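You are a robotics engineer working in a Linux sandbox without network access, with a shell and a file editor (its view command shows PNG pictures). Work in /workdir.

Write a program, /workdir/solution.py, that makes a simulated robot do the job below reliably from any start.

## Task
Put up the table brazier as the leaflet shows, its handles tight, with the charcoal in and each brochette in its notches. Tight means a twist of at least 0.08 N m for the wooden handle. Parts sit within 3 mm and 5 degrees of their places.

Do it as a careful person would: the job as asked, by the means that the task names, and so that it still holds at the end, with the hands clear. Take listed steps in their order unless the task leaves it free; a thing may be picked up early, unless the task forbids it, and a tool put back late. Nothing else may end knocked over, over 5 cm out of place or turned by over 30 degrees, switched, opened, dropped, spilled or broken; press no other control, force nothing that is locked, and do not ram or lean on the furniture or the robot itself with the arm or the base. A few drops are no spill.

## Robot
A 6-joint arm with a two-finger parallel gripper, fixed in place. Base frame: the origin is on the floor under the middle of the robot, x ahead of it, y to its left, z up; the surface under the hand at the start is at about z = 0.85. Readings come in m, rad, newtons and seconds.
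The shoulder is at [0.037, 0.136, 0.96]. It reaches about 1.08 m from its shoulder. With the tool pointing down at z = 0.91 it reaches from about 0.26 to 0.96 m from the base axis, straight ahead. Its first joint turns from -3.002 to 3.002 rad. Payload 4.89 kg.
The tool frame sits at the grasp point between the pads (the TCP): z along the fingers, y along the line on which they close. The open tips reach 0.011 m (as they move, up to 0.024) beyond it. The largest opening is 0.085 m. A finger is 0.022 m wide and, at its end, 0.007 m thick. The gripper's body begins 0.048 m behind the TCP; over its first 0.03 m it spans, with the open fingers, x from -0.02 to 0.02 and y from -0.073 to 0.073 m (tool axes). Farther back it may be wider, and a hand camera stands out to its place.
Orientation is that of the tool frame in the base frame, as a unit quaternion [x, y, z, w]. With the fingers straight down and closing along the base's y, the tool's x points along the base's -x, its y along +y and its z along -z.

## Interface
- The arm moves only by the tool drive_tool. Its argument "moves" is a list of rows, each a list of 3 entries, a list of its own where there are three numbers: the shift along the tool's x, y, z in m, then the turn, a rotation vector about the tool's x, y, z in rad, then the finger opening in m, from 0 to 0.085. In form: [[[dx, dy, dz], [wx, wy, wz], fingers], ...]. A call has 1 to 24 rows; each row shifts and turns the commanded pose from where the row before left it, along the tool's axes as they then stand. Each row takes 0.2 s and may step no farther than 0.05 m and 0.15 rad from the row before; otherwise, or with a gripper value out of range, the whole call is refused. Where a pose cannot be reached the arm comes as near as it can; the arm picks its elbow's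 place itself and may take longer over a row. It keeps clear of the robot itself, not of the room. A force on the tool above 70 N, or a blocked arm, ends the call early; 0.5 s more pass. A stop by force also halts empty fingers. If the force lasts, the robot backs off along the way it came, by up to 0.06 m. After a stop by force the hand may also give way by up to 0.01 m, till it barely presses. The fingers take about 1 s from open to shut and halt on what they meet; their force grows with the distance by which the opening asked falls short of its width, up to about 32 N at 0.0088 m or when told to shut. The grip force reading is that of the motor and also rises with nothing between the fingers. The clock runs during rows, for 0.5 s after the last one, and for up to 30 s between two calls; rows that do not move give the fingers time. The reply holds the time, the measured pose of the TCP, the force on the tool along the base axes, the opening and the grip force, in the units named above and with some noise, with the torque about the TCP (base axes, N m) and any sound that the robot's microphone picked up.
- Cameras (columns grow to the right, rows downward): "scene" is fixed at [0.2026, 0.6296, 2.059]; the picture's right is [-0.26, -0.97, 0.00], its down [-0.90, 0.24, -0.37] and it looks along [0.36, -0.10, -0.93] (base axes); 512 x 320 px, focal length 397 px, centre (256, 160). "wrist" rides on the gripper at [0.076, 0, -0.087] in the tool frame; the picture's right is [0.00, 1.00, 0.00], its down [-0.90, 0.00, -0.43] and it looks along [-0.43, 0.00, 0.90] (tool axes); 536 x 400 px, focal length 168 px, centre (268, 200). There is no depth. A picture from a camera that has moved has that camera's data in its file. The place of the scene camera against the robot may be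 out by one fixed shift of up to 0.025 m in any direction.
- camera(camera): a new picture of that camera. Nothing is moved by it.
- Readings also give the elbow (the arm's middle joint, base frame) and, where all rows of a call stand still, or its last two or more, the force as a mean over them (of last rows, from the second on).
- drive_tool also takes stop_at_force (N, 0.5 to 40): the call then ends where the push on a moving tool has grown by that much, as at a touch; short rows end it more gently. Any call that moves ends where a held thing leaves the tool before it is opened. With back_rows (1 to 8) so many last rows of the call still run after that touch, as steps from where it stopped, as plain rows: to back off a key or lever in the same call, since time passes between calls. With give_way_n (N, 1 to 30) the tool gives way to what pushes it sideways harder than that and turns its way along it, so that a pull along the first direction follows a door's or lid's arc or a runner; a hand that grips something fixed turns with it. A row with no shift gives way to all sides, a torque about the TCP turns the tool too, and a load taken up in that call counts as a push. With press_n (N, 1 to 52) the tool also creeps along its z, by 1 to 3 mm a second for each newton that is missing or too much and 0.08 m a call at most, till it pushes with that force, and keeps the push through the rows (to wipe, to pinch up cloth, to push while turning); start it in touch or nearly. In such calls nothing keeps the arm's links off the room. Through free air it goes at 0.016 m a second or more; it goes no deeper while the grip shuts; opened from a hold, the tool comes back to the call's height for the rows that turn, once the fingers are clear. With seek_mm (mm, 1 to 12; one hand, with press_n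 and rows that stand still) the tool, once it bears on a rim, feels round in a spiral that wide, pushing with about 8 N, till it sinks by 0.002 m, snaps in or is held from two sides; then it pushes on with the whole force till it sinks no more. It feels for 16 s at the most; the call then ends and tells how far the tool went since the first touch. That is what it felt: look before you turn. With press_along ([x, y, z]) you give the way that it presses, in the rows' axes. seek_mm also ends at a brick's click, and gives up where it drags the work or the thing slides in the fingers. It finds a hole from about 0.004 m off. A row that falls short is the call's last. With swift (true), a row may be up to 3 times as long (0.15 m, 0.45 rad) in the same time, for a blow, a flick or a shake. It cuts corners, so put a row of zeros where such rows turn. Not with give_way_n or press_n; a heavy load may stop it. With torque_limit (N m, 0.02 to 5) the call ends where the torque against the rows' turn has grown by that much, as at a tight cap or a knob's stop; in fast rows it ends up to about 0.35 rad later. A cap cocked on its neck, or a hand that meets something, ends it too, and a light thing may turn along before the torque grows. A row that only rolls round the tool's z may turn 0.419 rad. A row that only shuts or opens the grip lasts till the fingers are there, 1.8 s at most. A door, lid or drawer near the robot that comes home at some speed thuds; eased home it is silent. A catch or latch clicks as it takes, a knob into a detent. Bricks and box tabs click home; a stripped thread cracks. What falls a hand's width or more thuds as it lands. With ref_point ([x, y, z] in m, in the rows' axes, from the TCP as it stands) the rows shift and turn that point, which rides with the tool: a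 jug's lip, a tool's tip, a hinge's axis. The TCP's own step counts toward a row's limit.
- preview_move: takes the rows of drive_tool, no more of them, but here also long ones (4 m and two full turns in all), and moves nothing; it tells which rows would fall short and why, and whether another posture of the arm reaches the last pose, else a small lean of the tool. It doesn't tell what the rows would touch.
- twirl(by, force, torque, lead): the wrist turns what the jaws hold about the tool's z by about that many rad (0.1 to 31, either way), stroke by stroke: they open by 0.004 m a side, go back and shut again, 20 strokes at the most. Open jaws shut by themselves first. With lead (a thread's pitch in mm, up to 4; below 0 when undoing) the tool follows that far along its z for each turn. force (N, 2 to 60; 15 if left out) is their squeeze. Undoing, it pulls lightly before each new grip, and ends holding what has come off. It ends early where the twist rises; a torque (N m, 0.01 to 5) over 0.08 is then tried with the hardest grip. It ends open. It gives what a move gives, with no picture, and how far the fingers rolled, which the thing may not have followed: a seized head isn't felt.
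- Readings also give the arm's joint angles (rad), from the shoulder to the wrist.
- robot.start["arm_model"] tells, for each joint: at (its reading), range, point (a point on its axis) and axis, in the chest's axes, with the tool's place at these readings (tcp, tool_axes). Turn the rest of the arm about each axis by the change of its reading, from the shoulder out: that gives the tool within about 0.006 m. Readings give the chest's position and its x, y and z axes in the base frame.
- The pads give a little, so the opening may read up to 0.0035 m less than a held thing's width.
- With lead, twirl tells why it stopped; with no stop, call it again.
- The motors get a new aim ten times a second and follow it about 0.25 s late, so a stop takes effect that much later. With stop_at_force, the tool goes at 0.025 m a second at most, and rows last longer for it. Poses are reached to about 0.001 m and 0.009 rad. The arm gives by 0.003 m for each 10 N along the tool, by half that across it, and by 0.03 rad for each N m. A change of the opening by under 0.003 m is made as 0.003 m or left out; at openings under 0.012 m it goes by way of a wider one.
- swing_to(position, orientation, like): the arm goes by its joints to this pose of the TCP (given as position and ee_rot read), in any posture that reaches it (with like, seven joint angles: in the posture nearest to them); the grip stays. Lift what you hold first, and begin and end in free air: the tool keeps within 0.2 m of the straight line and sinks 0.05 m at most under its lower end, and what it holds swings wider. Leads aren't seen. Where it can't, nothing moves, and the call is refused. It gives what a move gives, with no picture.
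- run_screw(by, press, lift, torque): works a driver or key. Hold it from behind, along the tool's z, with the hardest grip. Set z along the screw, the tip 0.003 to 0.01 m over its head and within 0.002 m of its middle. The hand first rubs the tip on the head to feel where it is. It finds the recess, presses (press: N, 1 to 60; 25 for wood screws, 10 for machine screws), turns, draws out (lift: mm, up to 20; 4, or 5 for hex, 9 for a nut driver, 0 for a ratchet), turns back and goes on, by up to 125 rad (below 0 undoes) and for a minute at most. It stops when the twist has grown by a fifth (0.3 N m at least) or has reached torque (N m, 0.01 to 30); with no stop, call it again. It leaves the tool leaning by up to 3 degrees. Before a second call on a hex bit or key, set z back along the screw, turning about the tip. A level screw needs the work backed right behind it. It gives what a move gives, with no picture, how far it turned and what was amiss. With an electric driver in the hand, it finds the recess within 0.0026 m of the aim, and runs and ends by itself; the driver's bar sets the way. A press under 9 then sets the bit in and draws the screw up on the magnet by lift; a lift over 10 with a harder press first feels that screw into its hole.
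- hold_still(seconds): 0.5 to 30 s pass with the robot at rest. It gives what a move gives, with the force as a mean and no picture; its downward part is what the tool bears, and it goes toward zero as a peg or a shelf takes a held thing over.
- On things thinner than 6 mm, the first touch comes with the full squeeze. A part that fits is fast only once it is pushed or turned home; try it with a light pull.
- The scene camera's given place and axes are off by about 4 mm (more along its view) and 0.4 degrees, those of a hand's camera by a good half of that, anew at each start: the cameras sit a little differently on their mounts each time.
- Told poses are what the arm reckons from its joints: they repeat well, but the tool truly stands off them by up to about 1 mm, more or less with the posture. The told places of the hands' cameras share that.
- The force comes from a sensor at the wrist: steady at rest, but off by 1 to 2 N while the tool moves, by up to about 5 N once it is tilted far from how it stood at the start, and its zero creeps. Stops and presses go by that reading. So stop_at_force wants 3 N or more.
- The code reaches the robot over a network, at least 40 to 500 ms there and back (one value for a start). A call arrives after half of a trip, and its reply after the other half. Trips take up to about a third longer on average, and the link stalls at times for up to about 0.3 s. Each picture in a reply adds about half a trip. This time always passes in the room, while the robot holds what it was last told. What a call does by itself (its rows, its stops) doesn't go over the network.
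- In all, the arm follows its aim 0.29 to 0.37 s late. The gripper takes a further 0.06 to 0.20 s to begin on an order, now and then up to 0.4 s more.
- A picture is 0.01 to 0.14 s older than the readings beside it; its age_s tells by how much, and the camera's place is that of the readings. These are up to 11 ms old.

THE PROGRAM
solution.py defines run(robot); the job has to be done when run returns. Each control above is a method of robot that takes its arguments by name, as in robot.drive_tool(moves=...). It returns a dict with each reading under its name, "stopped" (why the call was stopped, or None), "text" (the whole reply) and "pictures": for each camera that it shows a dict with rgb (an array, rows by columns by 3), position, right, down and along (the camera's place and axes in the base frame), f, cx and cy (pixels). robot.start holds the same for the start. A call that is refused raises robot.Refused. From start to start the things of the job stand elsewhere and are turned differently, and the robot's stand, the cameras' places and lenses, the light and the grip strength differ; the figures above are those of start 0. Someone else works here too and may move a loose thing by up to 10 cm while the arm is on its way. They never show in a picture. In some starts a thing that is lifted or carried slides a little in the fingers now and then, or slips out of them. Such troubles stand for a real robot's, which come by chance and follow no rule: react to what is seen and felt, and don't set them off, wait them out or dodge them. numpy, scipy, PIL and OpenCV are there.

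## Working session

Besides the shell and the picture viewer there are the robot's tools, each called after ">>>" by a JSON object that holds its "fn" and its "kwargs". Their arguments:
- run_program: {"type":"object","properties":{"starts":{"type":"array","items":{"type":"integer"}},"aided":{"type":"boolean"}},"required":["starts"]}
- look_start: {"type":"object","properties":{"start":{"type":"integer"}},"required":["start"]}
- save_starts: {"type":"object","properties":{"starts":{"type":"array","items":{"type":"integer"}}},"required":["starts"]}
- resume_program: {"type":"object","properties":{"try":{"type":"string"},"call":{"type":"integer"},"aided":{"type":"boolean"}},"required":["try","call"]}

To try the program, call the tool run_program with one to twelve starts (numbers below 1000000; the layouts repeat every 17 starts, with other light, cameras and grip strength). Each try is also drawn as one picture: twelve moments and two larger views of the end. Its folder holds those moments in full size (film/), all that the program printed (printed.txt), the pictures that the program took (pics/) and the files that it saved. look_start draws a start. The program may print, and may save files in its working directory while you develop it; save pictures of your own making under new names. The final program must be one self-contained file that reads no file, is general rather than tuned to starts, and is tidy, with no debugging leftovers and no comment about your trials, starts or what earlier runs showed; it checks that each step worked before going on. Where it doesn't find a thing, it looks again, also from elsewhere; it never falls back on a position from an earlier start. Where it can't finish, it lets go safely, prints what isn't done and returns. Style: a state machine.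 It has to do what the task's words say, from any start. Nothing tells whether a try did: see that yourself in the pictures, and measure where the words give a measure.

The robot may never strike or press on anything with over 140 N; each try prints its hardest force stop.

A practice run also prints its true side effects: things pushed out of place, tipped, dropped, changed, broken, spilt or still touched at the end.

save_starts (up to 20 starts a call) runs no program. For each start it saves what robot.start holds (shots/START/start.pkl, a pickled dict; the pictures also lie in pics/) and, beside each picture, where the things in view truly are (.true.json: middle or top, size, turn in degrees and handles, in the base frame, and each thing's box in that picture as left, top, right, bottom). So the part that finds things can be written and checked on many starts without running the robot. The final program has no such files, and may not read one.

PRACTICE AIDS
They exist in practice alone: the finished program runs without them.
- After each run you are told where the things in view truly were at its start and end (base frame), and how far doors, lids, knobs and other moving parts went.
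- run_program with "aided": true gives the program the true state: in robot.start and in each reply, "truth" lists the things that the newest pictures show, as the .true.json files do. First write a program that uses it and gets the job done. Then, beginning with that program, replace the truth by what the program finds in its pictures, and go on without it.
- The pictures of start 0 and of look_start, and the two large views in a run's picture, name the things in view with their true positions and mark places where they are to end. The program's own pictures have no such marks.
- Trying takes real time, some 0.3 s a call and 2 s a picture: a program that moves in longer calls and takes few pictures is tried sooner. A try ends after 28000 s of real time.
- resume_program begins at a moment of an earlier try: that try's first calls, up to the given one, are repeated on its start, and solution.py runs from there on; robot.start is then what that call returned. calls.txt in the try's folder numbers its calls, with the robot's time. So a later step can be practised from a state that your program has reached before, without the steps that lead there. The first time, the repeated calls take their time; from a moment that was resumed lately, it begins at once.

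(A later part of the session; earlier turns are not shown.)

```bash
cd /workdir && cat src/60_arm.py && cat src/70_site.py
```

```text
# ---------------------------------------------------------------- the arm

class Chain:
    """The arm's kinematics, elbow up. A posture holds base, shoulder and elbow angles,
    then the pitch, roll and spin of the tool against the plane of the arm."""

    BALL = lathe([(1000, 0), (700, -700), (0, -1000)], sides=8)[:17]

    def __init__(self, start):
        model = start["arm_model"]
        points, axes = np.array(model["point"]), unit(model["axis"])
        side = axes[1]

        def length(first, second):
            link = points[second] - points[first]
            return norm(link - (link @ side) * side)

        self.foot = points[0] + start["chest position"]
        self.upper, self.fore = length(1, 3), length(3, 4)
        self.sideways = (points[5] - points[0]) @ side
        self.wrist = (points[5] - points[6]) @ axes[5]
        self.flange = norm(model["tcp"] - points[5] + self.wrist * axes[5])
        self.last_spin = model["range"][6][1]

    def joints(self, posture):
        """Places of the elbow and of the three wrist joints, and the pose of the tool."""
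        base, shoulder, elbow, pitch, roll, spin = posture
        plane = pose(self.foot) @ turn(EZ, base)
        first = self.upper * np.array([math.sin(shoulder), 0, math.cos(shoulder)])
        second = first + self.fore * np.array([math.sin(shoulder + elbow), 0, math.cos(shoulder + elbow)])
        third = second + self.sideways * EY
        head = plane @ pose(third) @ turn(EY, pitch) @ shift(x=self.wrist)
        tool = head @ turn(EX, roll) @ turn(EZ, spin) @ DOWNWARD @ shift(z=self.flange)
        return np.vstack([carry(plane, [first, second, third]), head[:3, 3]]), tool

    def tool(self, posture):
        return self.joints(posture)[1]

    def solve(self, tool, spare=0.2):
        """The posture that puts the tool at this pose, or None. The elbow has to be bent by the spare angle,
        and the wrist has to keep a third of that from its limits."""
        x, y, z = tool[:3, 3] - self.flange * tool[:3, 2] - self.foot
        radius = math.hypot(x, y)
        if radius < 0.3:
            return None
        base = math.atan2(y, x) - math.asin(self.sideways / radius)
        axes = (turn(EZ, -base) @ tool @ DOWNWARD)[:3, :3]
        pitch, roll = math.atan2(axes[0, 2], axes[2, 2]), -math.asin(np.clip(axes[1, 2], -1, 1))
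        spin = math.atan2(axes[1, 0], axes[1, 1])
        out = math.sqrt(radius ** 2 - self.sideways ** 2) - self.wrist * math.cos(pitch)
        up = z + self.wrist * math.sin(pitch)
        bend = (out ** 2 + up ** 2 - self.upper ** 2 - self.fore ** 2) / (2 * self.upper * self.fore)
        if not -0.85 < bend < math.cos(spare) or abs(spin) > self.last_spin - spare / 3 or abs(roll) > 1.25:
            return None
        elbow = math.acos(bend)
        shoulder = math.atan2(out, up) - math.atan2(self.fore * math.sin(elbow), self.upper + self.fore * bend)
        return np.array([base, shoulder, elbow, pitch, roll, spin]) if shoulder + elbow - pitch > spare / 3 - 1.1 else None

    def body(self, posture):
        """Points on the underside of the forearm and the wrist."""
        (elbow, first, second, third), tool = self.joints(posture)
        centres = [first + share * (elbow - first) for share in (0, 0.15, 0.3, 0.5)]
        centres += [(first + second) / 2, second, second + 0.3 * (second - third), third, third - 0.04 * tool[:3, 2]]
        return (np.array(centres)[:, None] + 0.052 * self.BALL).reshape(-1, 3)


class Arm:
    """Drives the robot along poses and keeps its latest readings."""

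    MOST_ROWS = 24
    LEAST_STEP = np.repeat((1 * MM, 0.5 * DEG), 3)

    def __init__(self, robot):
        self.robot = robot
        self.chain = Chain(robot.start)
        self.read(robot.start)
        self.aim = self.tool
        self.opening = min(self.width, WIDE_OPEN)
        self.correction = HOME

    def read(self, reply):
        self.reply = reply
        self.tool = pose(reply["position"], Rotation.from_quat(reply["ee_rot"]).as_matrix())
        self.width = reply["width"]
        self.torque = np.array(reply["wrist_torque"])

    def drive(self, poses, **options):
        """Runs one row for each pose; tells whether the call went through to its end."""
        steps = [between(a, b) for a, b in zip([self.aim] + poses, poses)]
        rows = [[step[:3].tolist(), step[3:].tolist(), float(self.opening)] for step in steps]
        self.read(self.robot.drive_tool(moves=rows, **options))
        error = between(poses[-1], self.tool)
        arrived = not self.reply["stopped"] and norm(error[:3]) < 5 * MM and norm(error[3:]) < 0.05
        travelled = norm(np.sum(steps, axis=0)[:3]) > 0.06
        self.aim = blend(poses[-1], self.tool, 0.3 * travelled) if arrived else self.tool
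        return arrived

    def follow(self, path, stride, **options):
        """Goes through the poses in rows of the stride at most, starting and stopping gently."""
        path = [self.aim] + list(path)
        steps = np.array([between(a, b) for a, b in zip(path, path[1:])])
        costs = np.maximum(norm(steps[:, :3]) / stride, norm(steps[:, 3:]) / min(4.5 * stride, 0.14))
        marks = np.r_[0, np.cumsum(costs + 1e-6)]
        calls = math.ceil(marks[-1] / (self.MOST_ROWS - 4))
        count = math.ceil(marks[-1] / calls) + 4
        ease = np.cumsum(np.minimum(np.minimum(np.arange(1, count + 1), np.arange(count, 0, -1)), 3))
        for call in range(calls):
            places = np.interp((call + ease / ease[-1]) / calls * marks[-1], marks, np.arange(len(path)))
            starts = np.minimum(places.astype(int), len(path) - 2)
            if not self.drive([blend(path[k], path[k + 1], at - k) for k, at in zip(starts, places)], **options):
                return False
        return True

    def trim(self, goal):
        """Takes out what the readings show is left between the tool and the goal, in the arm's least steps."""
        for _ in range(2):
            step = np.trunc(between(self.tool, goal) / self.LEAST_STEP * 1.7).clip(-1, 1) * self.LEAST_STEP
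            if step.any():
                self.drive([self.aim @ nudge(step)])

    def feel(self, goal, force, stride=2 * MM):
        """Goes slowly to the goal; tells whether it got there without a touch."""
        return self.follow([goal], stride, stop_at_force=force)

    def grip(self, opening):
        """Sets the fingers and waits for them."""
        if abs(opening - self.opening) > 0.5 * MM:
            self.opening = float(np.clip(opening, 0, WIDE_OPEN))
            self.drive([self.aim] * 3)

    def twirl(self, **options):
        """Turns what the fingers hold; they end open."""
        self.read(self.robot.twirl(**options))
        self.aim, self.opening = self.tool, self.width

    def look(self):
        picture = self.robot.camera(camera="wrist")["pictures"]["wrist"]
        return View(picture, self.correction, Thing(hand(self.width, whole=False), self.tool))


class Route:
    """Finds ways for the hand, and for what it holds, through a room."""

    MARGIN = 11 * MM

    def __init__(self, chain, room, opening, load=None):
        self.chain = chain
        self.room = room
        self.points = hand(opening).skin
        if load is not None:
            self.points = np.vstack([self.points, load.points])
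        self.droop = np.outer((np.arange(len(self.points)) >= len(hand(opening).skin)) * norm(self.points), -0.06 * EZ)

    def clearance(self, posture):
        points = carry(self.chain.tool(posture), self.points) + self.droop
        return self.room.clearance(np.vstack([points, self.chain.body(posture)]))

    def straight(self, start, goal):
        """Postures along the straight line between two poses of the tool, or None."""
        step = between(start, goal)
        count = 1 + int(max(norm(step[:3]) / (6 * MM), norm(step[3:]) / 0.04))
        postures = [self.chain.solve(start @ nudge(step * k / count), min(0.02 * k, 0.1)) for k in range(count + 1)]
        if any(posture is None for posture in postures) or np.abs(np.diff(postures, axis=0)).max() > 1:
            return None
        return postures

    @staticmethod
    def swing(start, goal):
        count = 2 + int(np.abs(goal - start) @ (0.8, 0.8, 0.5, 0.25, 0.25, 0.12) / (14 * MM))
        return list(np.linspace(start, goal, count))

    def exits(self, posture, retreat):
        """Ways up from a posture, each with its length and its legs. They draw in toward the robot where
        the reach ends, and go on level, away from the back of the table, by the retreat."""
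        tool = self.chain.tool(posture)
        inward = unit((self.chain.foot - tool[:3, 3]) * (1, 1, 0))
        yield 0, [[posture]]
        for height in (0.025, 0.05, 0.08, 0.12, 0.17, 0.25):
            ways = (self.straight(tool, pose(height * (EZ + share * inward)) @ tool) for share in (0, 0.2, 0.4, 0.7, 1.2))
            for way in itertools.islice(filter(None, ways), 1):
                yield height, [way]
                top = self.chain.tool(way[-1])
                level = retreat and self.straight(top, shift(-retreat) @ top)
                if level:
                    yield height + retreat, [way, level]

    def plan(self, start, goal):
        """Legs of tool poses that lead from the start to the goal clear of everything, or None."""
        inward = unit(self.chain.foot - start[:3, 3])
        starts = (self.chain.solve(pose(k * 2 * MM * inward) @ start, 0.02) for k in sorted(range(-30, 15), key=abs))
        ends = [next((posture for posture in starts if posture is not None), None), self.chain.solve(goal, 0.02)]
        if any(posture is None for posture in ends):
            return None
        return self.search(ends, 0.2, 0) or self.search(ends, 0.04, 0.09)

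    def search(self, ends, widening, retreat):
        """Tries ever higher ways; the clearance at either end has to widen to the margin at the given rate."""
        tools = [self.chain.tool(posture) for posture in ends]
        slack = [min(self.clearance(posture), self.MARGIN) - 1.6 * MM for posture in ends]

        def clear(legs):
            postures = [posture for leg in legs for posture in leg]
            for posture in postures[1::3] + postures[2::3] + postures[::3]:
                away = [norm(self.chain.tool(posture)[:2, 3] - end[:2, 3]) for end in tools]
                if self.clearance(posture) < min(self.MARGIN, *(room + widening * far for room, far in zip(slack, away))):
                    return False
            return True

        ups, downs = ([way for way in self.exits(posture, retreat) if clear(way[1])] for posture in ends)
        for (_, up), (_, down) in sorted(itertools.product(ups, downs), key=lambda pair: pair[0][0] + pair[1][0]):
            first, last = up[-1][-1], down[-1][-1]
            for bends in ([], [(0, -0.15, 0.15, 0, 0, 0)], [(0, -0.45, 0.55, 0, 0, 0)]):
                stops = [first, *((first + last) / 2 + bend for bend in bends), last]
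                swings = [self.swing(a, b) for a, b in zip(stops, stops[1:])]
                if all(self.chain.solve(self.chain.tool(stop), 0.01) is not None for stop in stops[1:-1]) and clear(swings):
                    legs = up + swings + [leg[::-1] for leg in down[::-1]]
                    return [[self.chain.tool(posture) for posture in leg[1:]] for leg in legs if len(leg) > 1]
        return None


# ---------------------------------------------------------------- the work place as it is known

LEAST_MERIT = 0.42
SURE_MERIT = 0.5
DROOPS = (0.25, 0.8, 1.8)  # radians for each metre by which a part's middle lies beside the pads
LEVEL = belief((1, 1, 0.4), (0.05, 0.05, 0.2))
UNSEEN = Shape([box((-280, 120), (-520, 650), (-12, 65))])


def grid(centre, xs, ys, step):
    """Points on a level grid round a pose, along its own axes."""
    return carry(centre, [(x, y, 0) for x in np.arange(xs[0], xs[1] + step / 2, step)
                          for y in np.arange(ys[0], ys[1] + step / 2, step)])


class Site:
    """The board, the frame and the parts that have been found."""

    def __init__(self, board_pose):
        self.board = Thing(BOARD, board_pose)
        self.frame = Thing(FRAME, raised(board_pose, FRAME_HEIGHT))
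        self.parts = []
        self.phantoms = []  # places where a close look did not bear out a part
        self.surveys = 0
        self.white = np.zeros(3)

    def things(self, without=None):
        return [thing for thing in (Thing(FITTINGS, self.board.pose), self.frame, *self.parts) if thing is not without]

    def room(self, without=None):
        around = [CLUTTER] if self.surveys else [CLUTTER, UNSEEN]
        return Room(self.board, [Thing(shape, self.board.pose) for shape in around] + self.things(without))

    def heap(self, without=None):
        """A room of only those things that a part may rest on."""
        return Room(self.board, self.things(without))

    def lay(self, frame_pose):
        self.frame.pose = frame_pose
        self.board.pose = raised(frame_pose, -FRAME_HEIGHT)

    def undone(self):
        return [step for step in range(len(STEPS)) if not any(part.step == step for part in self.parts)]

    def bearer(self, step):
        """The thing that a step's part sits on, and the pose in which the leaflet has that thing."""
        if STEPS[step].kind is not CHARCOAL:
            return self.frame, self.frame.pose
        grate = next(part for part in self.parts if part.kind is FIRE_GRATE)
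        nominal = [self.frame.pose @ STEPS[grate.step].seat @ twin for twin in FIRE_GRATE.twins]
        return grate, min(nominal, key=lambda at: norm(between(grate.pose, at)[3:]))

    def seat(self, step):
        bearer, nominal = self.bearer(step)
        return bearer.pose @ inverse(nominal) @ self.frame.pose @ STEPS[step].seat

    def slides(self, part, way):
        """Whether a part can be slid by a level shift; a slanting one rides up what it leans on."""
        normal = part.pose[:3, np.abs(part.pose[2, :3]).argmax()]
        way = way + max(-(normal @ way) / normal[2], 0) * EZ
        points = part.points + np.linspace(0, 1, 16)[:, None, None] * way
        for thing in (self.board, *self.things(part)):
            if norm(thing.middle - part.middle) < thing.shape.radius + part.shape.radius + norm(way):
                depths = thing.shape.depth(carry(inverse(thing.pose), points).reshape(-1, 3)).reshape(16, -1).max(1)
                if depths.max() > max(depths[0], 0) + 0.8 * MM:
                    return False
        return True

    def drift(self, thing, view):
        """The small shift by which a view shows a level thing off its known pose."""
        return fit(thing.shape, thing.pose, [view], self.things(thing), LEVEL, (3, 2, 1.5)) @ inverse(thing.pose)

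    def register(self, views):
        """Takes the arm's small errors out of views that show the frame."""
        self.track(views, 2.2 * MM)
        for view in views:
            view.camera = inverse(self.drift(self.frame, view)) @ view.camera
        return views

    def track(self, views, least=4.5 * MM):
        """Follows the frame, with all that sits on it, if near views show that it has been pushed."""
        frame, others = self.frame, self.things(self.frame)
        views = [view for view in views if norm(view.eye - frame.middle) < 0.27]
        at = fit(FRAME, frame.pose, views, others, belief((8, 8, 0.4), (0.05, 0.05, 3)), (8, 5, 3, 1.5))
        shown = sum(len(tracing.points) for tracing in tracings(FRAME, at, views, others))
        if shown < 300 or norm(carry(at - frame.pose, FRAME.corners)).max() < least:
            return
        if support(FRAME, at, views, others) > max(support(FRAME, frame.pose, views, others) + 0.12, 0.4):
            push = at @ inverse(frame.pose)
            for thing in [frame] + [part for part in self.parts if part.step is not None]:
                thing.pose = push @ thing.pose

    def find_frame(self, views, reach):
        """Looks for the frame near its supposed pose; tells whether it is there."""
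        rests = [pose(axes=self.frame.pose[:3, :3]) @ turn(EZ, yaw * DEG) for yaw in range(-6, 7, 2)]
        ground = grid(self.board.pose, (-reach, reach), (-reach, reach), 3 * MM)
        for _, at in scan(FRAME, [], rests, [Sweep(view, self.white) for view in views], ground)[:3]:
            at = fit(FRAME, at, views, (), belief(8, (0.02, 0.02, 3)))
            if support(FRAME, at, views) > 0.4:
                self.lay(at)
                return True
        return False

    def take_white(self, views):
        """Takes the table's colour from the strip in front of the board."""
        strip = grid(raised(self.board.pose, -BOARD_THICKNESS), (-0.25, -0.14), (-0.4, 0.4), 0.02)
        seen = [view.sample(view.image, view.pixels(strip)[0][None])[0][view.sees(strip)] for view in views]
        self.white = np.median(tints(np.vstack(seen)), axis=0)

    def merit(self, kind, at, views, others):
        """How well the views bear out a part of this kind at this pose, from 0 to 1. Glare may
        wash out a colour from some sides, so the view that shows it best counts for half."""
        shares = []
        for points, colour in kind.paint:
            points = carry(at, points)
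            seen = [view.sample(view.image, view.pixels(points)[0][None])[0][view.sees(points, others)] for view in views]
            likes = [likeness(tints(rgb) - self.white, colour) for rgb in seen if len(rgb)]
            if likes:
                most = max(len(like) for like in likes)
                shares.append((np.concatenate(likes).mean() + max(like.sum() for like in likes) / most) / 2)
        return kind.credit * support(kind.shape, at, views, others) * min(1, 1.5 * min(shares, default=0))

    def refine(self, kind, starts, views, others, room):
        """The best fit that rests on something, with its merit: from several starting poses, then from its rivals."""
        best = 0.0, starts[0]
        for _ in range(3):
            before = best[0]
            for start in starts:
                at = fit(kind.shape, start, views, others, belief(6, 12))
                heights = room.above(carry(at, kind.shape.skin))
                if heights.min() < 7 * MM and np.percentile(heights, 25) > -4 * MM:
                    best = max(best, (self.merit(kind, at, views, others), at), key=lambda item: item[0])
            starts = [best[1] @ rival for rival in kind.rivals if best[0] > before + 0.05]
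        return best

    def measure(self, part, views, seat=None):
        """Fits a part anew in close views; returns the merit. It is taken to stand level on what is
        under it, or in the seat that it was put in, unless the views speak against that."""
        kind, room, others, starts = part.kind, self.heap(part), self.things(part), [part.pose]
        if kind is CHARCOAL:
            starts += [pose(part.middle, tilt[:3, :3]) for tilt in leans((15, 40, 90), 8)]
        merit, at = self.refine(kind, starts, views, others, room)
        at = min((at @ twin for twin in kind.twins), key=lambda twin: round(-twin[2, 2], 3))
        if seat is not None:
            seat = min((seat @ twin for twin in kind.twins), key=lambda twin: norm(between(twin, at)[3:]))
        else:
            axis = at[:3, 2 if kind.round else np.abs(at[2, :3]).argmax()]
            if abs(axis[2]) > math.cos(10 * DEG):
                seat = plumb(at, axis * np.sign(axis[2]), kind.shape.middle)
                seat = raised(seat, -room.above(carry(seat, kind.shape.skin)).min())
        if seat is not None:
            firmness, fits = belief((3, 3, 0.2), (0.1, 0.1, 2), pose(axes=seat[:3, :3].T)), []
            slight = [rival for rival in kind.rivals if np.abs(rival - HOME).max() < 0.1 and norm(rival[:3, 3]) < 5 * MM]
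            for start in seat @ np.array([HOME, *slight]):
                level = fit(kind.shape, start, views, others, firmness, (4, 2.5, 1.5))
                fits.append((self.merit(kind, level, views, others), level, norm((level - start)[:3, 3])))
            rated, level, _ = max(fits, key=lambda item: item[0] - 0.015 * item[2] / MM)
            if rated > merit - 0.07:
                merit, at = max(merit, rated), level
        if merit > LEAST_MERIT:
            part.pose = at
        return merit

    def confirm(self, part, view, earlier):
        """Tells whether a last view shows the part where the earlier ones did, and adds it to the fit."""
        others = self.things(part)
        at = fit(part.shape, part.pose, [view], others, belief(2, 2), (3, 2, 1.5))
        if norm(carry(at, part.shape.middle) - part.middle) > 3 * MM or self.merit(part.kind, at, [view], others) < 0.3:
            return False
        part.pose = fit(part.shape, part.pose, [view, *earlier], others, belief(2, 0.1), (2, 1.5))
        return True

    def held(self, part, taken, width, view):
        """The part's pose against the tool as a view shows it, given that at the grip. It droops where its weight
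        hangs beside the pads. It may have sunk or swung between them, which a plate seen on edge does not show."""
        tool, others = view.gripper.pose, self.things(part)
        pads = shift(z=fingertip(width) - 7 * MM) @ turn(EY, math.atan2(-tool[2, 0], -tool[2, 2]))
        grasp = inverse(taken) @ pads
        lever = carry(taken, part.shape.middle)[1]
        guesses = [(0.2, 0, 0, 0.2, 0.1)]
        if np.ptp(carry(taken, part.shape.corners)[:, 1]) > 5 * MM:
            guesses += [(0.08, sunk, 0, 2.5, 0.3) for sunk in (4, 8)]
            guesses += [(-0.002 * abs(swing), sunk, swing, 2, 3) for sunk in (0, 4) for swing in (-22, -14, -6, 6, 14, 22)]
        best = 0.0, taken
        droops = lever * np.array(DROOPS if abs(lever) > 0.01 else DROOPS[:1])
        for droop, (trust, sunk, swing, loose_z, loose_swing) in itertools.product(droops, guesses):
            start = tool @ pads @ nudge((0, 0, sunk * MM, droop, swing * DEG, 0)) @ inverse(grasp)
            firmness = belief((0.2, 0.6, loose_z), (0.05 + 0.5 * abs(droop) / DEG, loose_swing, 0.02), grasp)
            at = fit(part.shape, start, [view], others, firmness, (4, 2.5, 1.5))
            best = max(best, (support(part.shape, at, [view], others) + trust, inverse(tool) @ at), key=lambda item: item[0])
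        return best[1]

    def follow(self, thing, views):
        """Fits a level thing anew that may have been nudged."""
        thing.pose = fit(thing.shape, thing.pose, views, self.things(thing), LEVEL, (3, 2, 1.5))

    def audit(self, views):
        """Forgets the loose parts that the views do not show where they were."""
        for part in [part for part in self.parts if part.step is None]:
            near, others = nearest_views(views, part), self.things(part)
            at = fit(part.shape, part.pose, near, others, belief(2, 2), (3, 2, 1.5))
            if self.merit(part.kind, at, near, others) < LEAST_MERIT:
                self.parts.remove(part)

    def missing(self, kind):
        return kind.count - sum(part.kind is kind for part in self.parts)

    def admit(self, part):
        """Takes a part that has been found, unless it is one too many or cannot be where it seems to be."""
        false = any(norm(part.middle - place) < 12 * MM for place in self.phantoms)
        false |= part.kind in (CHARCOAL, KNOB) and overlap(part, Thing(CLUTTER, self.board.pose))
        false |= part.kind is CHARCOAL and overlap(self.frame, part)
        if self.missing(part.kind) and not false and not any(overlap(part, other) for other in self.parts):
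            self.parts.append(part)

    def find(self, kind, views, area):
        """Looks in the views for the missing parts of a kind: in the board's holders, all over the
        area, leaning or lying on the other things, and at last in the seat of the next step."""
        if not self.missing(kind):
            return
        room, ground = self.heap(), self.room().ground(area)

        def rate(starts):
            return self.refine(kind, starts, nearest_views(views, Thing(kind.shape, starts[0])), self.things(), room)

        def weigh(guesses, least):
            rated = [(score, *rate(starts)) for score, starts in guesses]
            for _, merit, at in sorted(rated, key=lambda item: -item[0] - item[1]):
                if merit > least:
                    self.admit(Part(kind, at))

        weigh([(0, [self.board.pose @ home]) for home in kind.homes], SURE_MERIT)
        for ways, heap in ((kind.attitudes, None), (kind.awry, room)):
            if self.missing(kind):
                sweeps = [Sweep(view, self.white) for view in views]
                for sweep, thing in itertools.product(sweeps, self.things()):
                    if not heap or thing in self.parts and thing.kind.paint[0][1] is kind.paint[0][1]:
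                        sweep.cover(thing)
                rests = [pose(axes=self.board.pose[:3, :3]) @ rest for rest in ways]
                peaks = scan(kind.shape, kind.paint, rests, sweeps, ground, heap)[:2 * self.missing(kind) + 5]
                weigh([(score, [at, room.settle(kind.shape, at)]) for score, at in peaks],
                      SURE_MERIT if heap and kind in (CHARCOAL, KNOB) else LEAST_MERIT)
        step = self.undone()[0]
        if self.missing(kind) and STEPS[step].kind is kind:
            seated = Part(kind, self.seat(step))
            if self.measure(seated, nearest_views(views, seated), seated.pose) > LEAST_MERIT:
                self.admit(seated)


def plumb(at, axis, pivot):
    """The pose turned about a point of its own so that the axis stands straight up."""
    point = carry(at, pivot)
    return pose(point) @ turn(np.cross(axis, EZ), angle_between(axis, EZ)) @ pose(-point) @ at


def nearest_views(views, thing, count=4):
    points = thing.points[::len(thing.shape.skin) // 28]
    showing = [view for view in views if view.sees(points).mean() > 0.4] or views
    return sorted(showing, key=lambda view: norm(view.eye - thing.middle))[:count]


def overlap(first, second):
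    """Whether two things reach well into each other."""
    if norm(first.middle - second.middle) > first.shape.radius + second.shape.radius:
        return False
    depths = second.shape.depth(carry(inverse(second.pose) @ first.pose, first.shape.skin))
    return depths.max() > 4 * MM or (depths > -3 * MM).mean() > 0.6


def viewpoints(route, opening, now, points, distance, earlier, yaw):
    """Tool poses, best first, that show the points well: not edge on, and from other sides than the earlier eyes."""
    chain, target = route.chain, points.mean(0)
    posture_now = chain.solve(now, 0.02)
    exposed = route.room.above(points) > -1 * MM
    spread, axes = np.linalg.svd(points - target, full_matrices=False)[1:]
    options = []
    bearings = (0, -0.3), (-0.4, -0.2), (0.4, -0.2), (0, -0.05)
    for spin, lean, bearing in itertools.product(spins(12), leans((22, 40), 8), bearings):
        tool = lean @ spin @ DOWNWARD
        camera = tool @ CAMERA_MOUNT
        way = camera[:3, :3] @ unit((*bearing, 1))
        slant = angle_between(way, -EZ)
        cost = 0.6 * angle_between(lean[:3, 2], EZ) + 3 * max(slant - 0.25 - 0.3 * bool(earlier), 0)
        cost += sum(4 * max(0.7 - angle_between(way, target - other), 0) for other in earlier)
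        cost += 9 * max(0.42 - abs(way @ axes[2]), 0) * (spread[2] < 0.3 * spread[1])
        cost += 2 * angle_between(spin[:3, 0], turn(EZ, yaw)[:3, 0]) if yaw is not None else 0
        for stretch in (1, 1.3, 1.7, 2.2):
            at = pose(target - stretch * distance * way - camera[:3, 3]) @ tool
            posture = chain.solve(at, 0.25)
            if posture is not None:
                spinning = 0.1 * abs(posture[5]) + (0.2 * abs(posture[5] - posture_now[5]) if posture_now is not None else 0)
                options.append((cost + 3 * (stretch - 1) + spinning, at, posture))
    gripper, rated = hand(opening, whole=False), []
    for cost, tool, posture in sorted(options, key=lambda option: option[0]):
        while rated and rated[0][0] < cost:
            yield rated.pop(0)[1]
        if route.clearance(posture) > 0.018:
            local = carry(inverse(tool @ CAMERA_MOUNT), points)
            seen = (np.abs(local[:, :2]) < local[:, 2:] * (1.4, 1.1)).all(1)
            seen &= ~gripper.hides(CAMERA_MOUNT[:3, 3], carry(inverse(tool), points), 2 * MM)
            seen &= route.room.in_sight(carry(tool, CAMERA_MOUNT[:3, 3]), points) | ~exposed
            rated = sorted(rated + [(cost + 5 * (1 - seen.mean()), tool)], key=lambda option: option[0])
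    yield from (tool for _, tool in rated)
```

```bash
cd /workdir && cat src/00_head.py src/20_models.py && cat dev/hook.py dev/build.sh && ls shots | wc -l && ls shots
```

```text
"""Puts up the table brazier: pan, grate, charcoal, end plates, sides, handles, brochettes.

Every part has a small solid model. Its edges are fitted to pictures of the hand camera:
on the table before it is taken, in the fingers before it is set down, and in its place
afterwards. Grasps and paths are chosen against a height map of all that has been seen.
Lengths are in metres, but the solids of the models are written in millimetres.
"""
import collections
import dataclasses
import enum
import functools
import itertools
import math

import cv2
import numpy as np
from scipy.linalg import block_diag
from scipy.spatial import ConvexHull
from scipy.spatial.transform import Rotation

MM = 0.001
DEG = math.pi / 180
EX, EY, EZ = np.eye(3)
AROUND = np.array([[EX], [-EX], [EY], [-EY]])
HOME = np.eye(4)


# ---------------------------------------------------------------- poses (4 x 4 matrices)

def norm(vectors):
    return np.linalg.norm(vectors, axis=-1)


def unit(vectors):
    vectors = np.asarray(vectors, float)
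    return vectors / np.maximum(norm(vectors), 1e-12)[..., None]


def pose(position=(0, 0, 0), axes=None):
    matrix = np.eye(4)
    matrix[:3, 3] = position
    if axes is not None:
        matrix[:3, :3] = axes
    return matrix


def shift(x=0.0, y=0.0, z=0.0):
    return pose((x, y, z))


def nudge(twist):
    """The pose made of a shift and a rotation vector."""
    return pose(twist[:3], cv2.Rodrigues(np.array(twist[3:], float))[0])


def turn(axis, angle):
    return nudge((0, 0, 0, *(unit(axis) * angle)))


def inverse(matrix):
    return pose(-matrix[:3, :3].T @ matrix[:3, 3], matrix[:3, :3].T)


def carry(matrix, points):
    return np.asarray(points) @ matrix[:3, :3].T + matrix[:3, 3]


def between(first, second):
    """Shift and rotation vector that lead from one pose to another, in the first one's axes."""
    step = inverse(first) @ second
    return np.r_[step[:3, 3], Rotation.from_matrix(step[:3, :3]).as_rotvec()]


def blend(first, second, share):
    return first @ nudge(share * between(first, second))


def raised(matrix, height):
    return shift(z=height) @ matrix


def angle_between(first, second):
    return math.acos(np.clip(unit(first) @ unit(second), -1, 1))


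def spins(count):
    """Evenly spread turns about z."""
    return [turn(EZ, 2 * math.pi * k / count) for k in range(count)]


def leans(angles, count):
    """No turn at all, and turns by the angles, in degrees, about evenly spread level axes."""
    return [HOME] + [turn(spin[:3, 0], angle * DEG) for angle in angles for spin in spins(count)]


DOWNWARD = turn(EY, math.pi)


# ---------------------------------------------------------------- the hand

WIDE_OPEN = 0.085
PAD_HALF_WIDTH = 11 * MM
CAMERA_MOUNT = pose((0.076, 0, -0.088), [(0, -0.9022, -0.4313), (1, 0, 0), (0, -0.4313, 0.9022)])


def fingertip(opening):
    """How far the tips reach beyond the TCP; the fingers swing on links as they open."""
    link = 57.15 * MM
    return 24.3 * MM - link + math.sqrt(link ** 2 - (opening / 2 - 5.5 * MM) ** 2)


@functools.cache
def hand_shape(millimetres, whole):
    y, tip = millimetres / 2, fingertip(millimetres * MM) / MM
    finger = [box((-11, 11), (y, y + 7.5), (tip - 37.5, tip)),
              hull(box((-11, 11), (y + 2, y + 9), (tip - 17,)), box((-14, 14), (y + 1, y + 18), (tip - 36, tip - 48))),
              hull(box((-20, 20), (y + 1, y + 14), (tip - 39, tip - 50)), box((-20, 20), (7, 19), (-72, -84))),
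              hull(box((-14.5, 14.5), (y + 1, y + 22), (tip - 40,)), box((-14.5, 14.5), (y + 31,), (tip - 48, tip - 54)),
                   box((-14.5, 14.5), (8, 72), (-64, -80)))]
    solids = mirrored(finger, xs=(1,)) + [box((-22, 22), (-40, 40), (-85, -48))]
    if whole:
        back = hull(box((-11, 11), (y + 1, y + 11.5), (tip - 6,)), box((-11, 11), (y + 1, y + 12.8), (tip - 8, tip - 37.5)))
        solids += mirrored([back], xs=(1,))
        solids += [lathe([(42, -82), (42, -200)], sides=12), box((-62, -30), (-22, 22), (-122, -84)),
                   box((62, 102), (-15, 15), (-122, -80))]
    return Shape(solids)


def hand(opening, whole=True):
    """The gripper at this opening: whole, or only as much of it as its own camera sees."""
    return hand_shape(round(float(np.clip(opening, 0, WIDE_OPEN)) / MM), whole)


# ---------------------------------------------------------------- the board and what stands round it

TABLE_HEIGHT = 0.85
BOARD_THICKNESS = 12 * MM
BOARD = Shape([box((-120, 120), (-469, 469), (-12, 0))])
FITTINGS = Shape([box((x - 2, x + 2), (-460, -238), (0, 23)) for x in (-5, 96)]
                 + mirrored([box((118, 119.5), (-469, 469), (-12, -0.6))], ys=(1,))
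                 + mirrored([box((-92, -44), (200, 216), (0, 11)), box((93, 108), (167, 215), (0, 11)),
                             box((93, 108), (25, 73), (0, 11))], xs=(1,)))
LEAFLET = hull(box((122, 450), (314, 756), (-12,)), box((269, 450), (314, 756), (256,)))
MILL = [lathe([(150, -12), (150, 230)], (330, 200)), box((142, 200), (175, 220), (-12, 103))]
PRESSES = [box((220, 450), (-900, 0), (-12, 12)), box((238, 450), (-85, 0), (-12, 200)),
           box((255, 450), (-900, 0), (-12, 450))]
CLUTTER = Shape([LEAFLET, *MILL, *PRESSES, box((255, 450), (0, 320), (-12, 380)), box((-60, 255), (-900, -488), (-12, 70)),
                 box((-120, 255), (-900, -650), (-12, 260)), box((-450, 200), (730, 900), (-12, 100))])


# ---------------------------------------------------------------- the brazier's parts

FRAME_HEIGHT = 30 * MM
POST = [box((46.2, 55.8), (111.1, 120.4), (0, 42)), box((44.7, 55.8), (109.3, 120.4), (-30, -3)),
        box((54.5, 55.8), (101.1, 111.1), (0, 42)), box((44.5, 46.3), (101.1, 111.1), (0, 42)),
        box((36, 46.2), (119.5, 120.4), (0, 42)), box((36, 46.2), (109.5, 111.6), (0, 42))]
STUD = [box((-16, 16), (120.4, 175.5), (-3, 0)), lathe([(3.2, 0), (3.2, 14)], (0, 160), 12)]
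FRAME = Shape([box((-55.8, 55.8), (-120.4, 120.4), (-3, 0))] + mirrored(POST) + mirrored(STUD, xs=(1,)))

PAN = Shape([box((-105, 105), (-42.5, 42.5), (0, 3))]
            + mirrored([box((-105, 105), (39.5, 42.5), (3, 16))], xs=(1,))
            + mirrored([box((102, 105), (-39.5, 39.5), (3, 16))], ys=(1,)))

RINGS = [(x, y) for y in (-23.5, 23.5) for x in (-68, 0, 68)]
GRATE = Shape([box((-105, 105), (-42.5, 42.5), (0, 4)), box((-20, 20), (-2, 2), (4, 22))]
              + [lathe([(18.5, 4), (18.5, 8.5)], centre) for centre in RINGS],
              [(lathe([(15.5, 8.5)], centre, 32), EZ) for centre in RINGS])

BRIQUETTE = Shape([lathe([(12.6, -10.5), (14, -8.7), (14, 8.7), (12.6, 10.5)])])

HANDLE = Shape([lathe([(11, -26), (11, -10)]), lathe([(11, -10), (15, -2), (15, 17.3), (12.5, 20)])],
               [(lathe([(4.5, -26)], sides=12), -EZ)])

SKEWER = [lathe([(4.4, -113.3), (6.1, -108), (6.1, -65), (4.2, -60.3)], sides=16),
          lathe([(2, -60.3), (2, -42)], sides=8), lathe([(1.4, 42), (1.4, 63), (0.6, 68)], sides=8)]
SAUSAGE = Shape(SKEWER + [lathe([(3.5, -42), (10.2, -34.5), (10.2, 34.5), (3.5, 42)], sides=12)])
CUBES = Shape(SKEWER + [lathe([(8, -42.3), (10.5, -39.5), (10.5, 39.5), (8, 42.3)], sides=12)])

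NOTCHES = (-85, -51, -17, 17, 51, 85)


def diamonds(count, pitch):
    corners = np.array([(-5, 1.5, 22), (0, 1.5, 30), (5, 1.5, 22), (0, 1.5, 14)])
    return [((corners * (1, side, 1) + ((k - (count - 1) / 2) * pitch, 0, 0)) * MM, side * EY)
            for k in range(count) for side in (1, -1)]


def teeth():
    def flanks(half_gap):
        return zip([-109.5] + [x + half_gap for x in NOTCHES], [x - half_gap for x in NOTCHES] + [109.5])

    return [hull(box(foot, (-1.5, 1.5), (53.5,)), box(top, (-1.5, 1.5), (60,)))
            for foot, top in zip(flanks(2.7), flanks(8))]


END_PLATE = Shape([box((-44.5, 44.5), (-1.5, 1.5), (0, 60))], diamonds(3, 20))
SIDE = Shape([box((-109.5, 109.5), (-1.5, 1.5), (0, 53.5))] + teeth(), diamonds(9, 21))


class Thing:
    """A shape at a pose in the base frame."""

    def __init__(self, shape, at):
        self.shape = shape
        self.pose = at

    @property
    def middle(self):
        return carry(self.pose, self.shape.middle)

    @property
    def points(self):
        return carry(self.pose, self.shape.skin)

    def hides(self, eye, points, margin):
        back = inverse(self.pose)
        return self.shape.hides(carry(back, eye), carry(back, points), margin)


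# ======== dev hook
import pickle,time,base64,zlib
np.set_printoptions(precision=1,suppress=True,linewidth=170)
LOG=[]; VERB=[]; TQ=[]
def say(*a): VERB.append(' '.join(str(x) for x in a))
class Counted:
    def __init__(s,r): s._r=r; s.calls=CALL0; s.start=r.start; s.Refused=r.Refused; s.truth=r.start.get('truth')
    def __getattr__(s,n):
        f=getattr(s._r,n)
        def g(**k):
            s.calls+=1; rep=f(**k)
            if rep.get('truth'): s.truth=rep['truth']
            if n!='camera': TQ.append(np.array(rep['wrist_torque']))
            if n!='camera' and rep.get('stopped'): say('   stop',s.calls,rep['stopped'][:45],np.array(rep['ft_force']))
            if n=='twirl': say('   twirl',rep.get('fingers rolled'),rep.get('strokes'),rep['position'][2],rep['wrist_torque'])
            if n!='camera' and 'sound' in rep['text'] : say('   text',s.calls,[l for l in rep['text'].split('\n') if 'sound' in l])
            return rep
        return g
def truth_near(robot,p):
    c=[x for x in robot.truth or [] if p.kind.name in x['name'] and norm(np.array(x['centre'])-p.middle)<0.025]
    return min(c,key=lambda x:norm(np.array(x['centre'])-p.middle),default=None)
def snap(job):
    st=job.site
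    if st is None: return None
    return dict(board=st.board.pose,frame=st.frame.pose,white=st.white,surveyed=st.surveys,corr=job.arm.correction,aim=job.arm.aim,opening=job.arm.opening,
        parts=[(p.kind.name,p.pose,p.step,p.setbacks) for p in st.parts],part=st.parts.index(job.part) if job.part in st.parts else None,step=job.step,hold=job.hold,taken=job.taken,
        plan=job.plan and job.plan.grasp and (job.plan.cost,tuple(job.plan.grasp),tuple(job.plan.pick),tuple(job.plan.place),job.plan.final))
def restore(job,d):
    K={k.name:k for k in KINDS}; st=job.site=Site(d['board']); st.frame.pose=d['frame']; st.white=d['white']; st.surveys=d['surveyed']
    job.arm.correction=d['corr']; job.arm.aim=d['aim']; job.arm.opening=d['opening']
    for n,p,s,b in d['parts']:
        q=Part(K[n],p); q.step=s; q.setbacks=b; st.parts.append(q)
    job.part=None if d['part'] is None else st.parts[d['part']]; job.step=d['step']; job.hold=d['hold']; job.taken=d.get('taken',d['hold'])
    if d['plan']: c,g,a,b,f=d['plan']; job.plan=Plan(c,next((x for k in ([job.part.kind] if job.part else KINDS) for x in k.grasps if np.allclose(x.reach,g[1]) and x.width==g[2]),Grasp(*g)),Stand(*a),Stand(*b),f)
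RESUME=None; STOP=None; CALL0=0
def run(robot):
    t0=time.time(); robot=Counted(robot); job=Job(robot); state=State.LOCATE; cur=[state]
    LOG.append(dict(kind='start',call=0,state='',snap=None,start={k:robot.start[k] for k in ('arm_model','chest position')}))
    if RESUME:
        name,d=pickle.loads(zlib.decompress(base64.b64decode(RESUME))); restore(job,d); state=State[name]
    look=job.arm.look
    def logged():
        pic=robot.camera(camera='wrist')['pictures']['wrist']; a=job.arm
        LOG.append(dict(kind='look',call=robot.calls,state=cur[0].name,pic={k:v for k,v in pic.items() if k!='rgb'},png=cv2.imencode('.png',np.asarray(pic['rgb']))[1],tool=a.tool,width=a.width,snap=snap(job),truth=robot.truth))
        return View(pic,a.correction,Thing(hand(a.width,whole=False),a.tool))
    job.arm.look=logged
    held=Site.held
    def err(p):
        tr=truth_near(robot,p); f=job.site.frame.pose[:3,3]; off=np.r_[np.round((f[:2]-(.642,.365))/.025)*.025+(.642,.365),.892]-f
        return '' if tr is None else 'err %s t%s'%((p.middle+off-tr['centre'])*1e3,tr['tilt'])
    def held2(s,part,taken,width,view):
        r=held(s,part,taken,width,view); d=between(inverse(taken),inverse(r)); P=job.arm.tool@r
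        say('   held',robot.calls,d[:3]*1e3,d[3:5]/DEG,'sup %.2f w %.1f f %.0f'%(support(part.shape,P,[view],s.things(part)),width*1e3,job.arm.reply['finger_force']),err(Part(part.kind,P)))
        return r
    Site.held=held2
    lower=job.lower
    def lower2(target):
        h=lower(target); P=job.arm.tool@job.hold; say('   lower',robot.calls,'h %.1f'%(h*1e3),'drift',(target[:3,3]-job.plan.place.at[:3,3])*1e3,'off',(P[:2,3]-target[:2,3])*1e3); return h
    job.lower=lower2
    back=job.back_out
    def back2(t,h):
        t0=job.arm.torque; r=back(t,h); say('   back',robot.calls,'aside %.1f'%(r*1e3),t0*100,job.arm.torque*100,TQ[-2]*100); return r
    job.back_out=back2
    try:
        while state is not State.DONE:
            cur[0]=state; LOG.append(dict(kind='state',call=robot.calls,state=state.name,snap=snap(job)))
            if STOP and STOP(job,state): break
            was=state
            try: state=getattr(job,state.name.lower())()
            except (Setback,robot.Refused) as e:
                print(robot.calls,'step',job.step,state.name,str(e)[:110]); say('!!',robot.calls,state.name,e); state=job.setback(state,e) if hasattr(job,'setback') else State.RECOVER
                continue
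            p=job.part
            if was is State.EXAMINE:
                pl=job.plan; say(robot.calls,'step',job.step,p.kind.name,carry(inverse(job.site.board.pose),p.middle)*1e3,'tilt %.0f'%(angle_between(p.pose[:3,2],EZ)/DEG),'merit %.2f'%job.site.merit(p.kind,p.pose,job.views,job.site.things(p)),'plan %.1f lean %d final %d'%(pl.cost,angle_between(pl.pick.tool[:3,2],-EZ)/DEG if pl.grasp else 0,pl.final) if pl.grasp else 'NO PLAN',err(p),'t %.0f'%(time.time()-t0))
            if was is State.CHECK:
                seat=job.site.frame.pose@STEPS[job.step].seat; FR0=shift(*np.round((job.site.frame.pose[:2,3]-(.642,.365))/.025)*.025+(.642,.365),.892); tr=truth_near(robot,p); fr=FR0
                say('   check',robot.calls,(p.middle-carry(seat,p.shape.middle))*1e3,'%.1f'%(p.misfit(seat)[1]/DEG),'grate' if p.kind is CHARCOAL else '',(job.site.seat(job.step)[:2,3]-seat[:2,3])*1e3 if p.kind is CHARCOAL else '','true',tr and (np.array(tr['centre'])-carry(fr@STEPS[job.step].seat,p.shape.middle))*1e3,tr and tr.get('tilt'))
            if was is State.REVIEW: say('review',robot.calls,state.name,job.step,[(q.step,round(q.misfit(job.site.seat(q.step))[0]*1e3,1),round(q.misfit(job.site.seat(q.step))[1]/DEG)) for q in job.site.parts if q.step is not None and q.step>1 and (q.step>13)==(p.kind in BROCHETTES)])
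            if was is State.DRAG: say('drag',robot.calls)
            if was is State.SURVEY: say('survey',robot.calls,[(k.name,job.site.missing(k)) for k in KINDS if job.site.missing(k)],job.site.frame.pose[:3,3]*1e3,'t %.0f'%(time.time()-t0))
    finally:
        print('end',robot.calls,'undone',job.site and job.site.undone(),'t %.0f'%(time.time()-t0))
        pickle.dump(LOG,open('log.pkl','wb')); open('verbose.txt','w').write('\n'.join(VERB)+'\n')
#!/bin/bash
# build.sh [hook files...]
cd /workdir; cat src/*.py "$@" > solution.py; python3 -c "import ast;ast.parse(open('solution.py').read())" && wc -l solution.py
17
0
1
10
11
12
13
14
15
16
2
3
4
5
6
7
8
9
```

>>> {"fn": "save_starts", "kwargs": {"starts": [82,1000,1001,1002,1003,1004,1005,1006,1007,1008,1009,1010,1011,1012,1013,1014,1015,1016,1017,1018]}}

```text
shots/82: start.pkl, pics/000_scene.true.json, pics/000_wrist.true.json
shots/1000: start.pkl, pics/000_scene.true.json, pics/000_wrist.true.json
shots/1001: start.pkl, pics/000_scene.true.json, pics/000_wrist.true.json
shots/1002: start.pkl, pics/000_scene.true.json, pics/000_wrist.true.json
shots/1003: start.pkl, pics/000_scene.true.json, pics/000_wrist.true.json
shots/1004: start.pkl, pics/000_scene.true.json, pics/000_wrist.true.json
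shots/1005: start.pkl, pics/000_scene.true.json, pics/000_wrist.true.json
shots/1006: start.pkl, pics/000_scene.true.json, pics/000_wrist.true.json
shots/1007: start.pkl, pics/000_scene.true.json, pics/000_wrist.true.json
shots/1008: start.pkl, pics/000_scene.true.json, pics/000_wrist.true.json
shots/1009: start.pkl, pics/000_scene.true.json, pics/000_wrist.true.json
shots/1010: start.pkl, pics/000_scene.true.json, pics/000_wrist.true.json
shots/1011: start.pkl, pics/000_scene.true.json, pics/000_wrist.true.json
shots/1012: start.pkl, pics/000_scene.true.json, pics/000_wrist.true.json
shots/1013: start.pkl, pics/000_scene.true.json, pics/000_wrist.true.json
shots/1014: start.pkl, pics/000_scene.true.json, pics/000_wrist.true.json
shots/1015: start.pkl, pics/000_scene.true.json, pics/000_wrist.true.json
shots/1016: start.pkl, pics/000_scene.true.json, pics/000_wrist.true.json
shots/1017: start.pkl, pics/000_scene.true.json, pics/000_wrist.true.json
shots/1018: start.pkl, pics/000_scene.true.json, pics/000_wrist.true.json
```

>>> {"fn": "save_starts", "kwargs": {"starts": [1019,1020,1021,1022,1023,1024,1025,1026,1027,1028,1029,1030,1031,1032,1033,1034,1035,1036,1037,1038]}}

```text
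shots/1019: start.pkl, pics/000_scene.true.json, pics/000_wrist.true.json
shots/1020: start.pkl, pics/000_scene.true.json, pics/000_wrist.true.json
shots/1021: start.pkl, pics/000_scene.true.json, pics/000_wrist.true.json
shots/1022: start.pkl, pics/000_scene.true.json, pics/000_wrist.true.json
shots/1023: start.pkl, pics/000_scene.true.json, pics/000_wrist.true.json
shots/1024: start.pkl, pics/000_scene.true.json, pics/000_wrist.true.json
shots/1025: start.pkl, pics/000_scene.true.json, pics/000_wrist.true.json
shots/1026: start.pkl, pics/000_scene.true.json, pics/000_wrist.true.json
shots/1027: start.pkl, pics/000_scene.true.json, pics/000_wrist.true.json
shots/1028: start.pkl, pics/000_scene.true.json, pics/000_wrist.true.json
shots/1029: start.pkl, pics/000_scene.true.json, pics/000_wrist.true.json
shots/1030: start.pkl, pics/000_scene.true.json, pics/000_wrist.true.json
shots/1031: start.pkl, pics/000_scene.true.json, pics/000_wrist.true.json
shots/1032: start.pkl, pics/000_scene.true.json, pics/000_wrist.true.json
shots/1033: start.pkl, pics/000_scene.true.json, pics/000_wrist.true.json
shots/1034: start.pkl, pics/000_scene.true.json, pics/000_wrist.true.json
shots/1035: start.pkl, pics/000_scene.true.json, pics/000_wrist.true.json
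shots/1036: start.pkl, pics/000_scene.true.json, pics/000_wrist.true.json
shots/1037: start.pkl, pics/000_scene.true.json, pics/000_wrist.true.json
shots/1038: start.pkl, pics/000_scene.true.json, pics/000_wrist.true.json
```

>>> {"fn": "save_starts", "kwargs": {"starts": [1039,1040,1041,1042,1043,1044,1045,1046,1047,1048,1049,1050,1051,1052,1053,1054,1055,1056,1057,1058]}}

```text
shots/1039: start.pkl, pics/000_scene.true.json, pics/000_wrist.true.json
shots/1040: start.pkl, pics/000_scene.true.json, pics/000_wrist.true.json
shots/1041: start.pkl, pics/000_scene.true.json, pics/000_wrist.true.json
shots/1042: start.pkl, pics/000_scene.true.json, pics/000_wrist.true.json
shots/1043: start.pkl, pics/000_scene.true.json, pics/000_wrist.true.json
shots/1044: start.pkl, pics/000_scene.true.json, pics/000_wrist.true.json
shots/1045: start.pkl, pics/000_scene.true.json, pics/000_wrist.true.json
shots/1046: start.pkl, pics/000_scene.true.json, pics/000_wrist.true.json
shots/1047: start.pkl, pics/000_scene.true.json, pics/000_wrist.true.json
shots/1048: start.pkl, pics/000_scene.true.json, pics/000_wrist.true.json
shots/1049: start.pkl, pics/000_scene.true.json, pics/000_wrist.true.json
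shots/1050: start.pkl, pics/000_scene.true.json, pics/000_wrist.true.json
shots/1051: start.pkl, pics/000_scene.true.json, pics/000_wrist.true.json
shots/1052: start.pkl, pics/000_scene.true.json, pics/000_wrist.true.json
shots/1053: start.pkl, pics/000_scene.true.json, pics/000_wrist.true.json
shots/1054: start.pkl, pics/000_scene.true.json, pics/000_wrist.true.json
shots/1055: start.pkl, pics/000_scene.true.json, pics/000_wrist.true.json
shots/1056: start.pkl, pics/000_scene.true.json, pics/000_wrist.true.json
shots/1057: start.pkl, pics/000_scene.true.json, pics/000_wrist.true.json
shots/1058: start.pkl, pics/000_scene.true.json, pics/000_wrist.true.json
```

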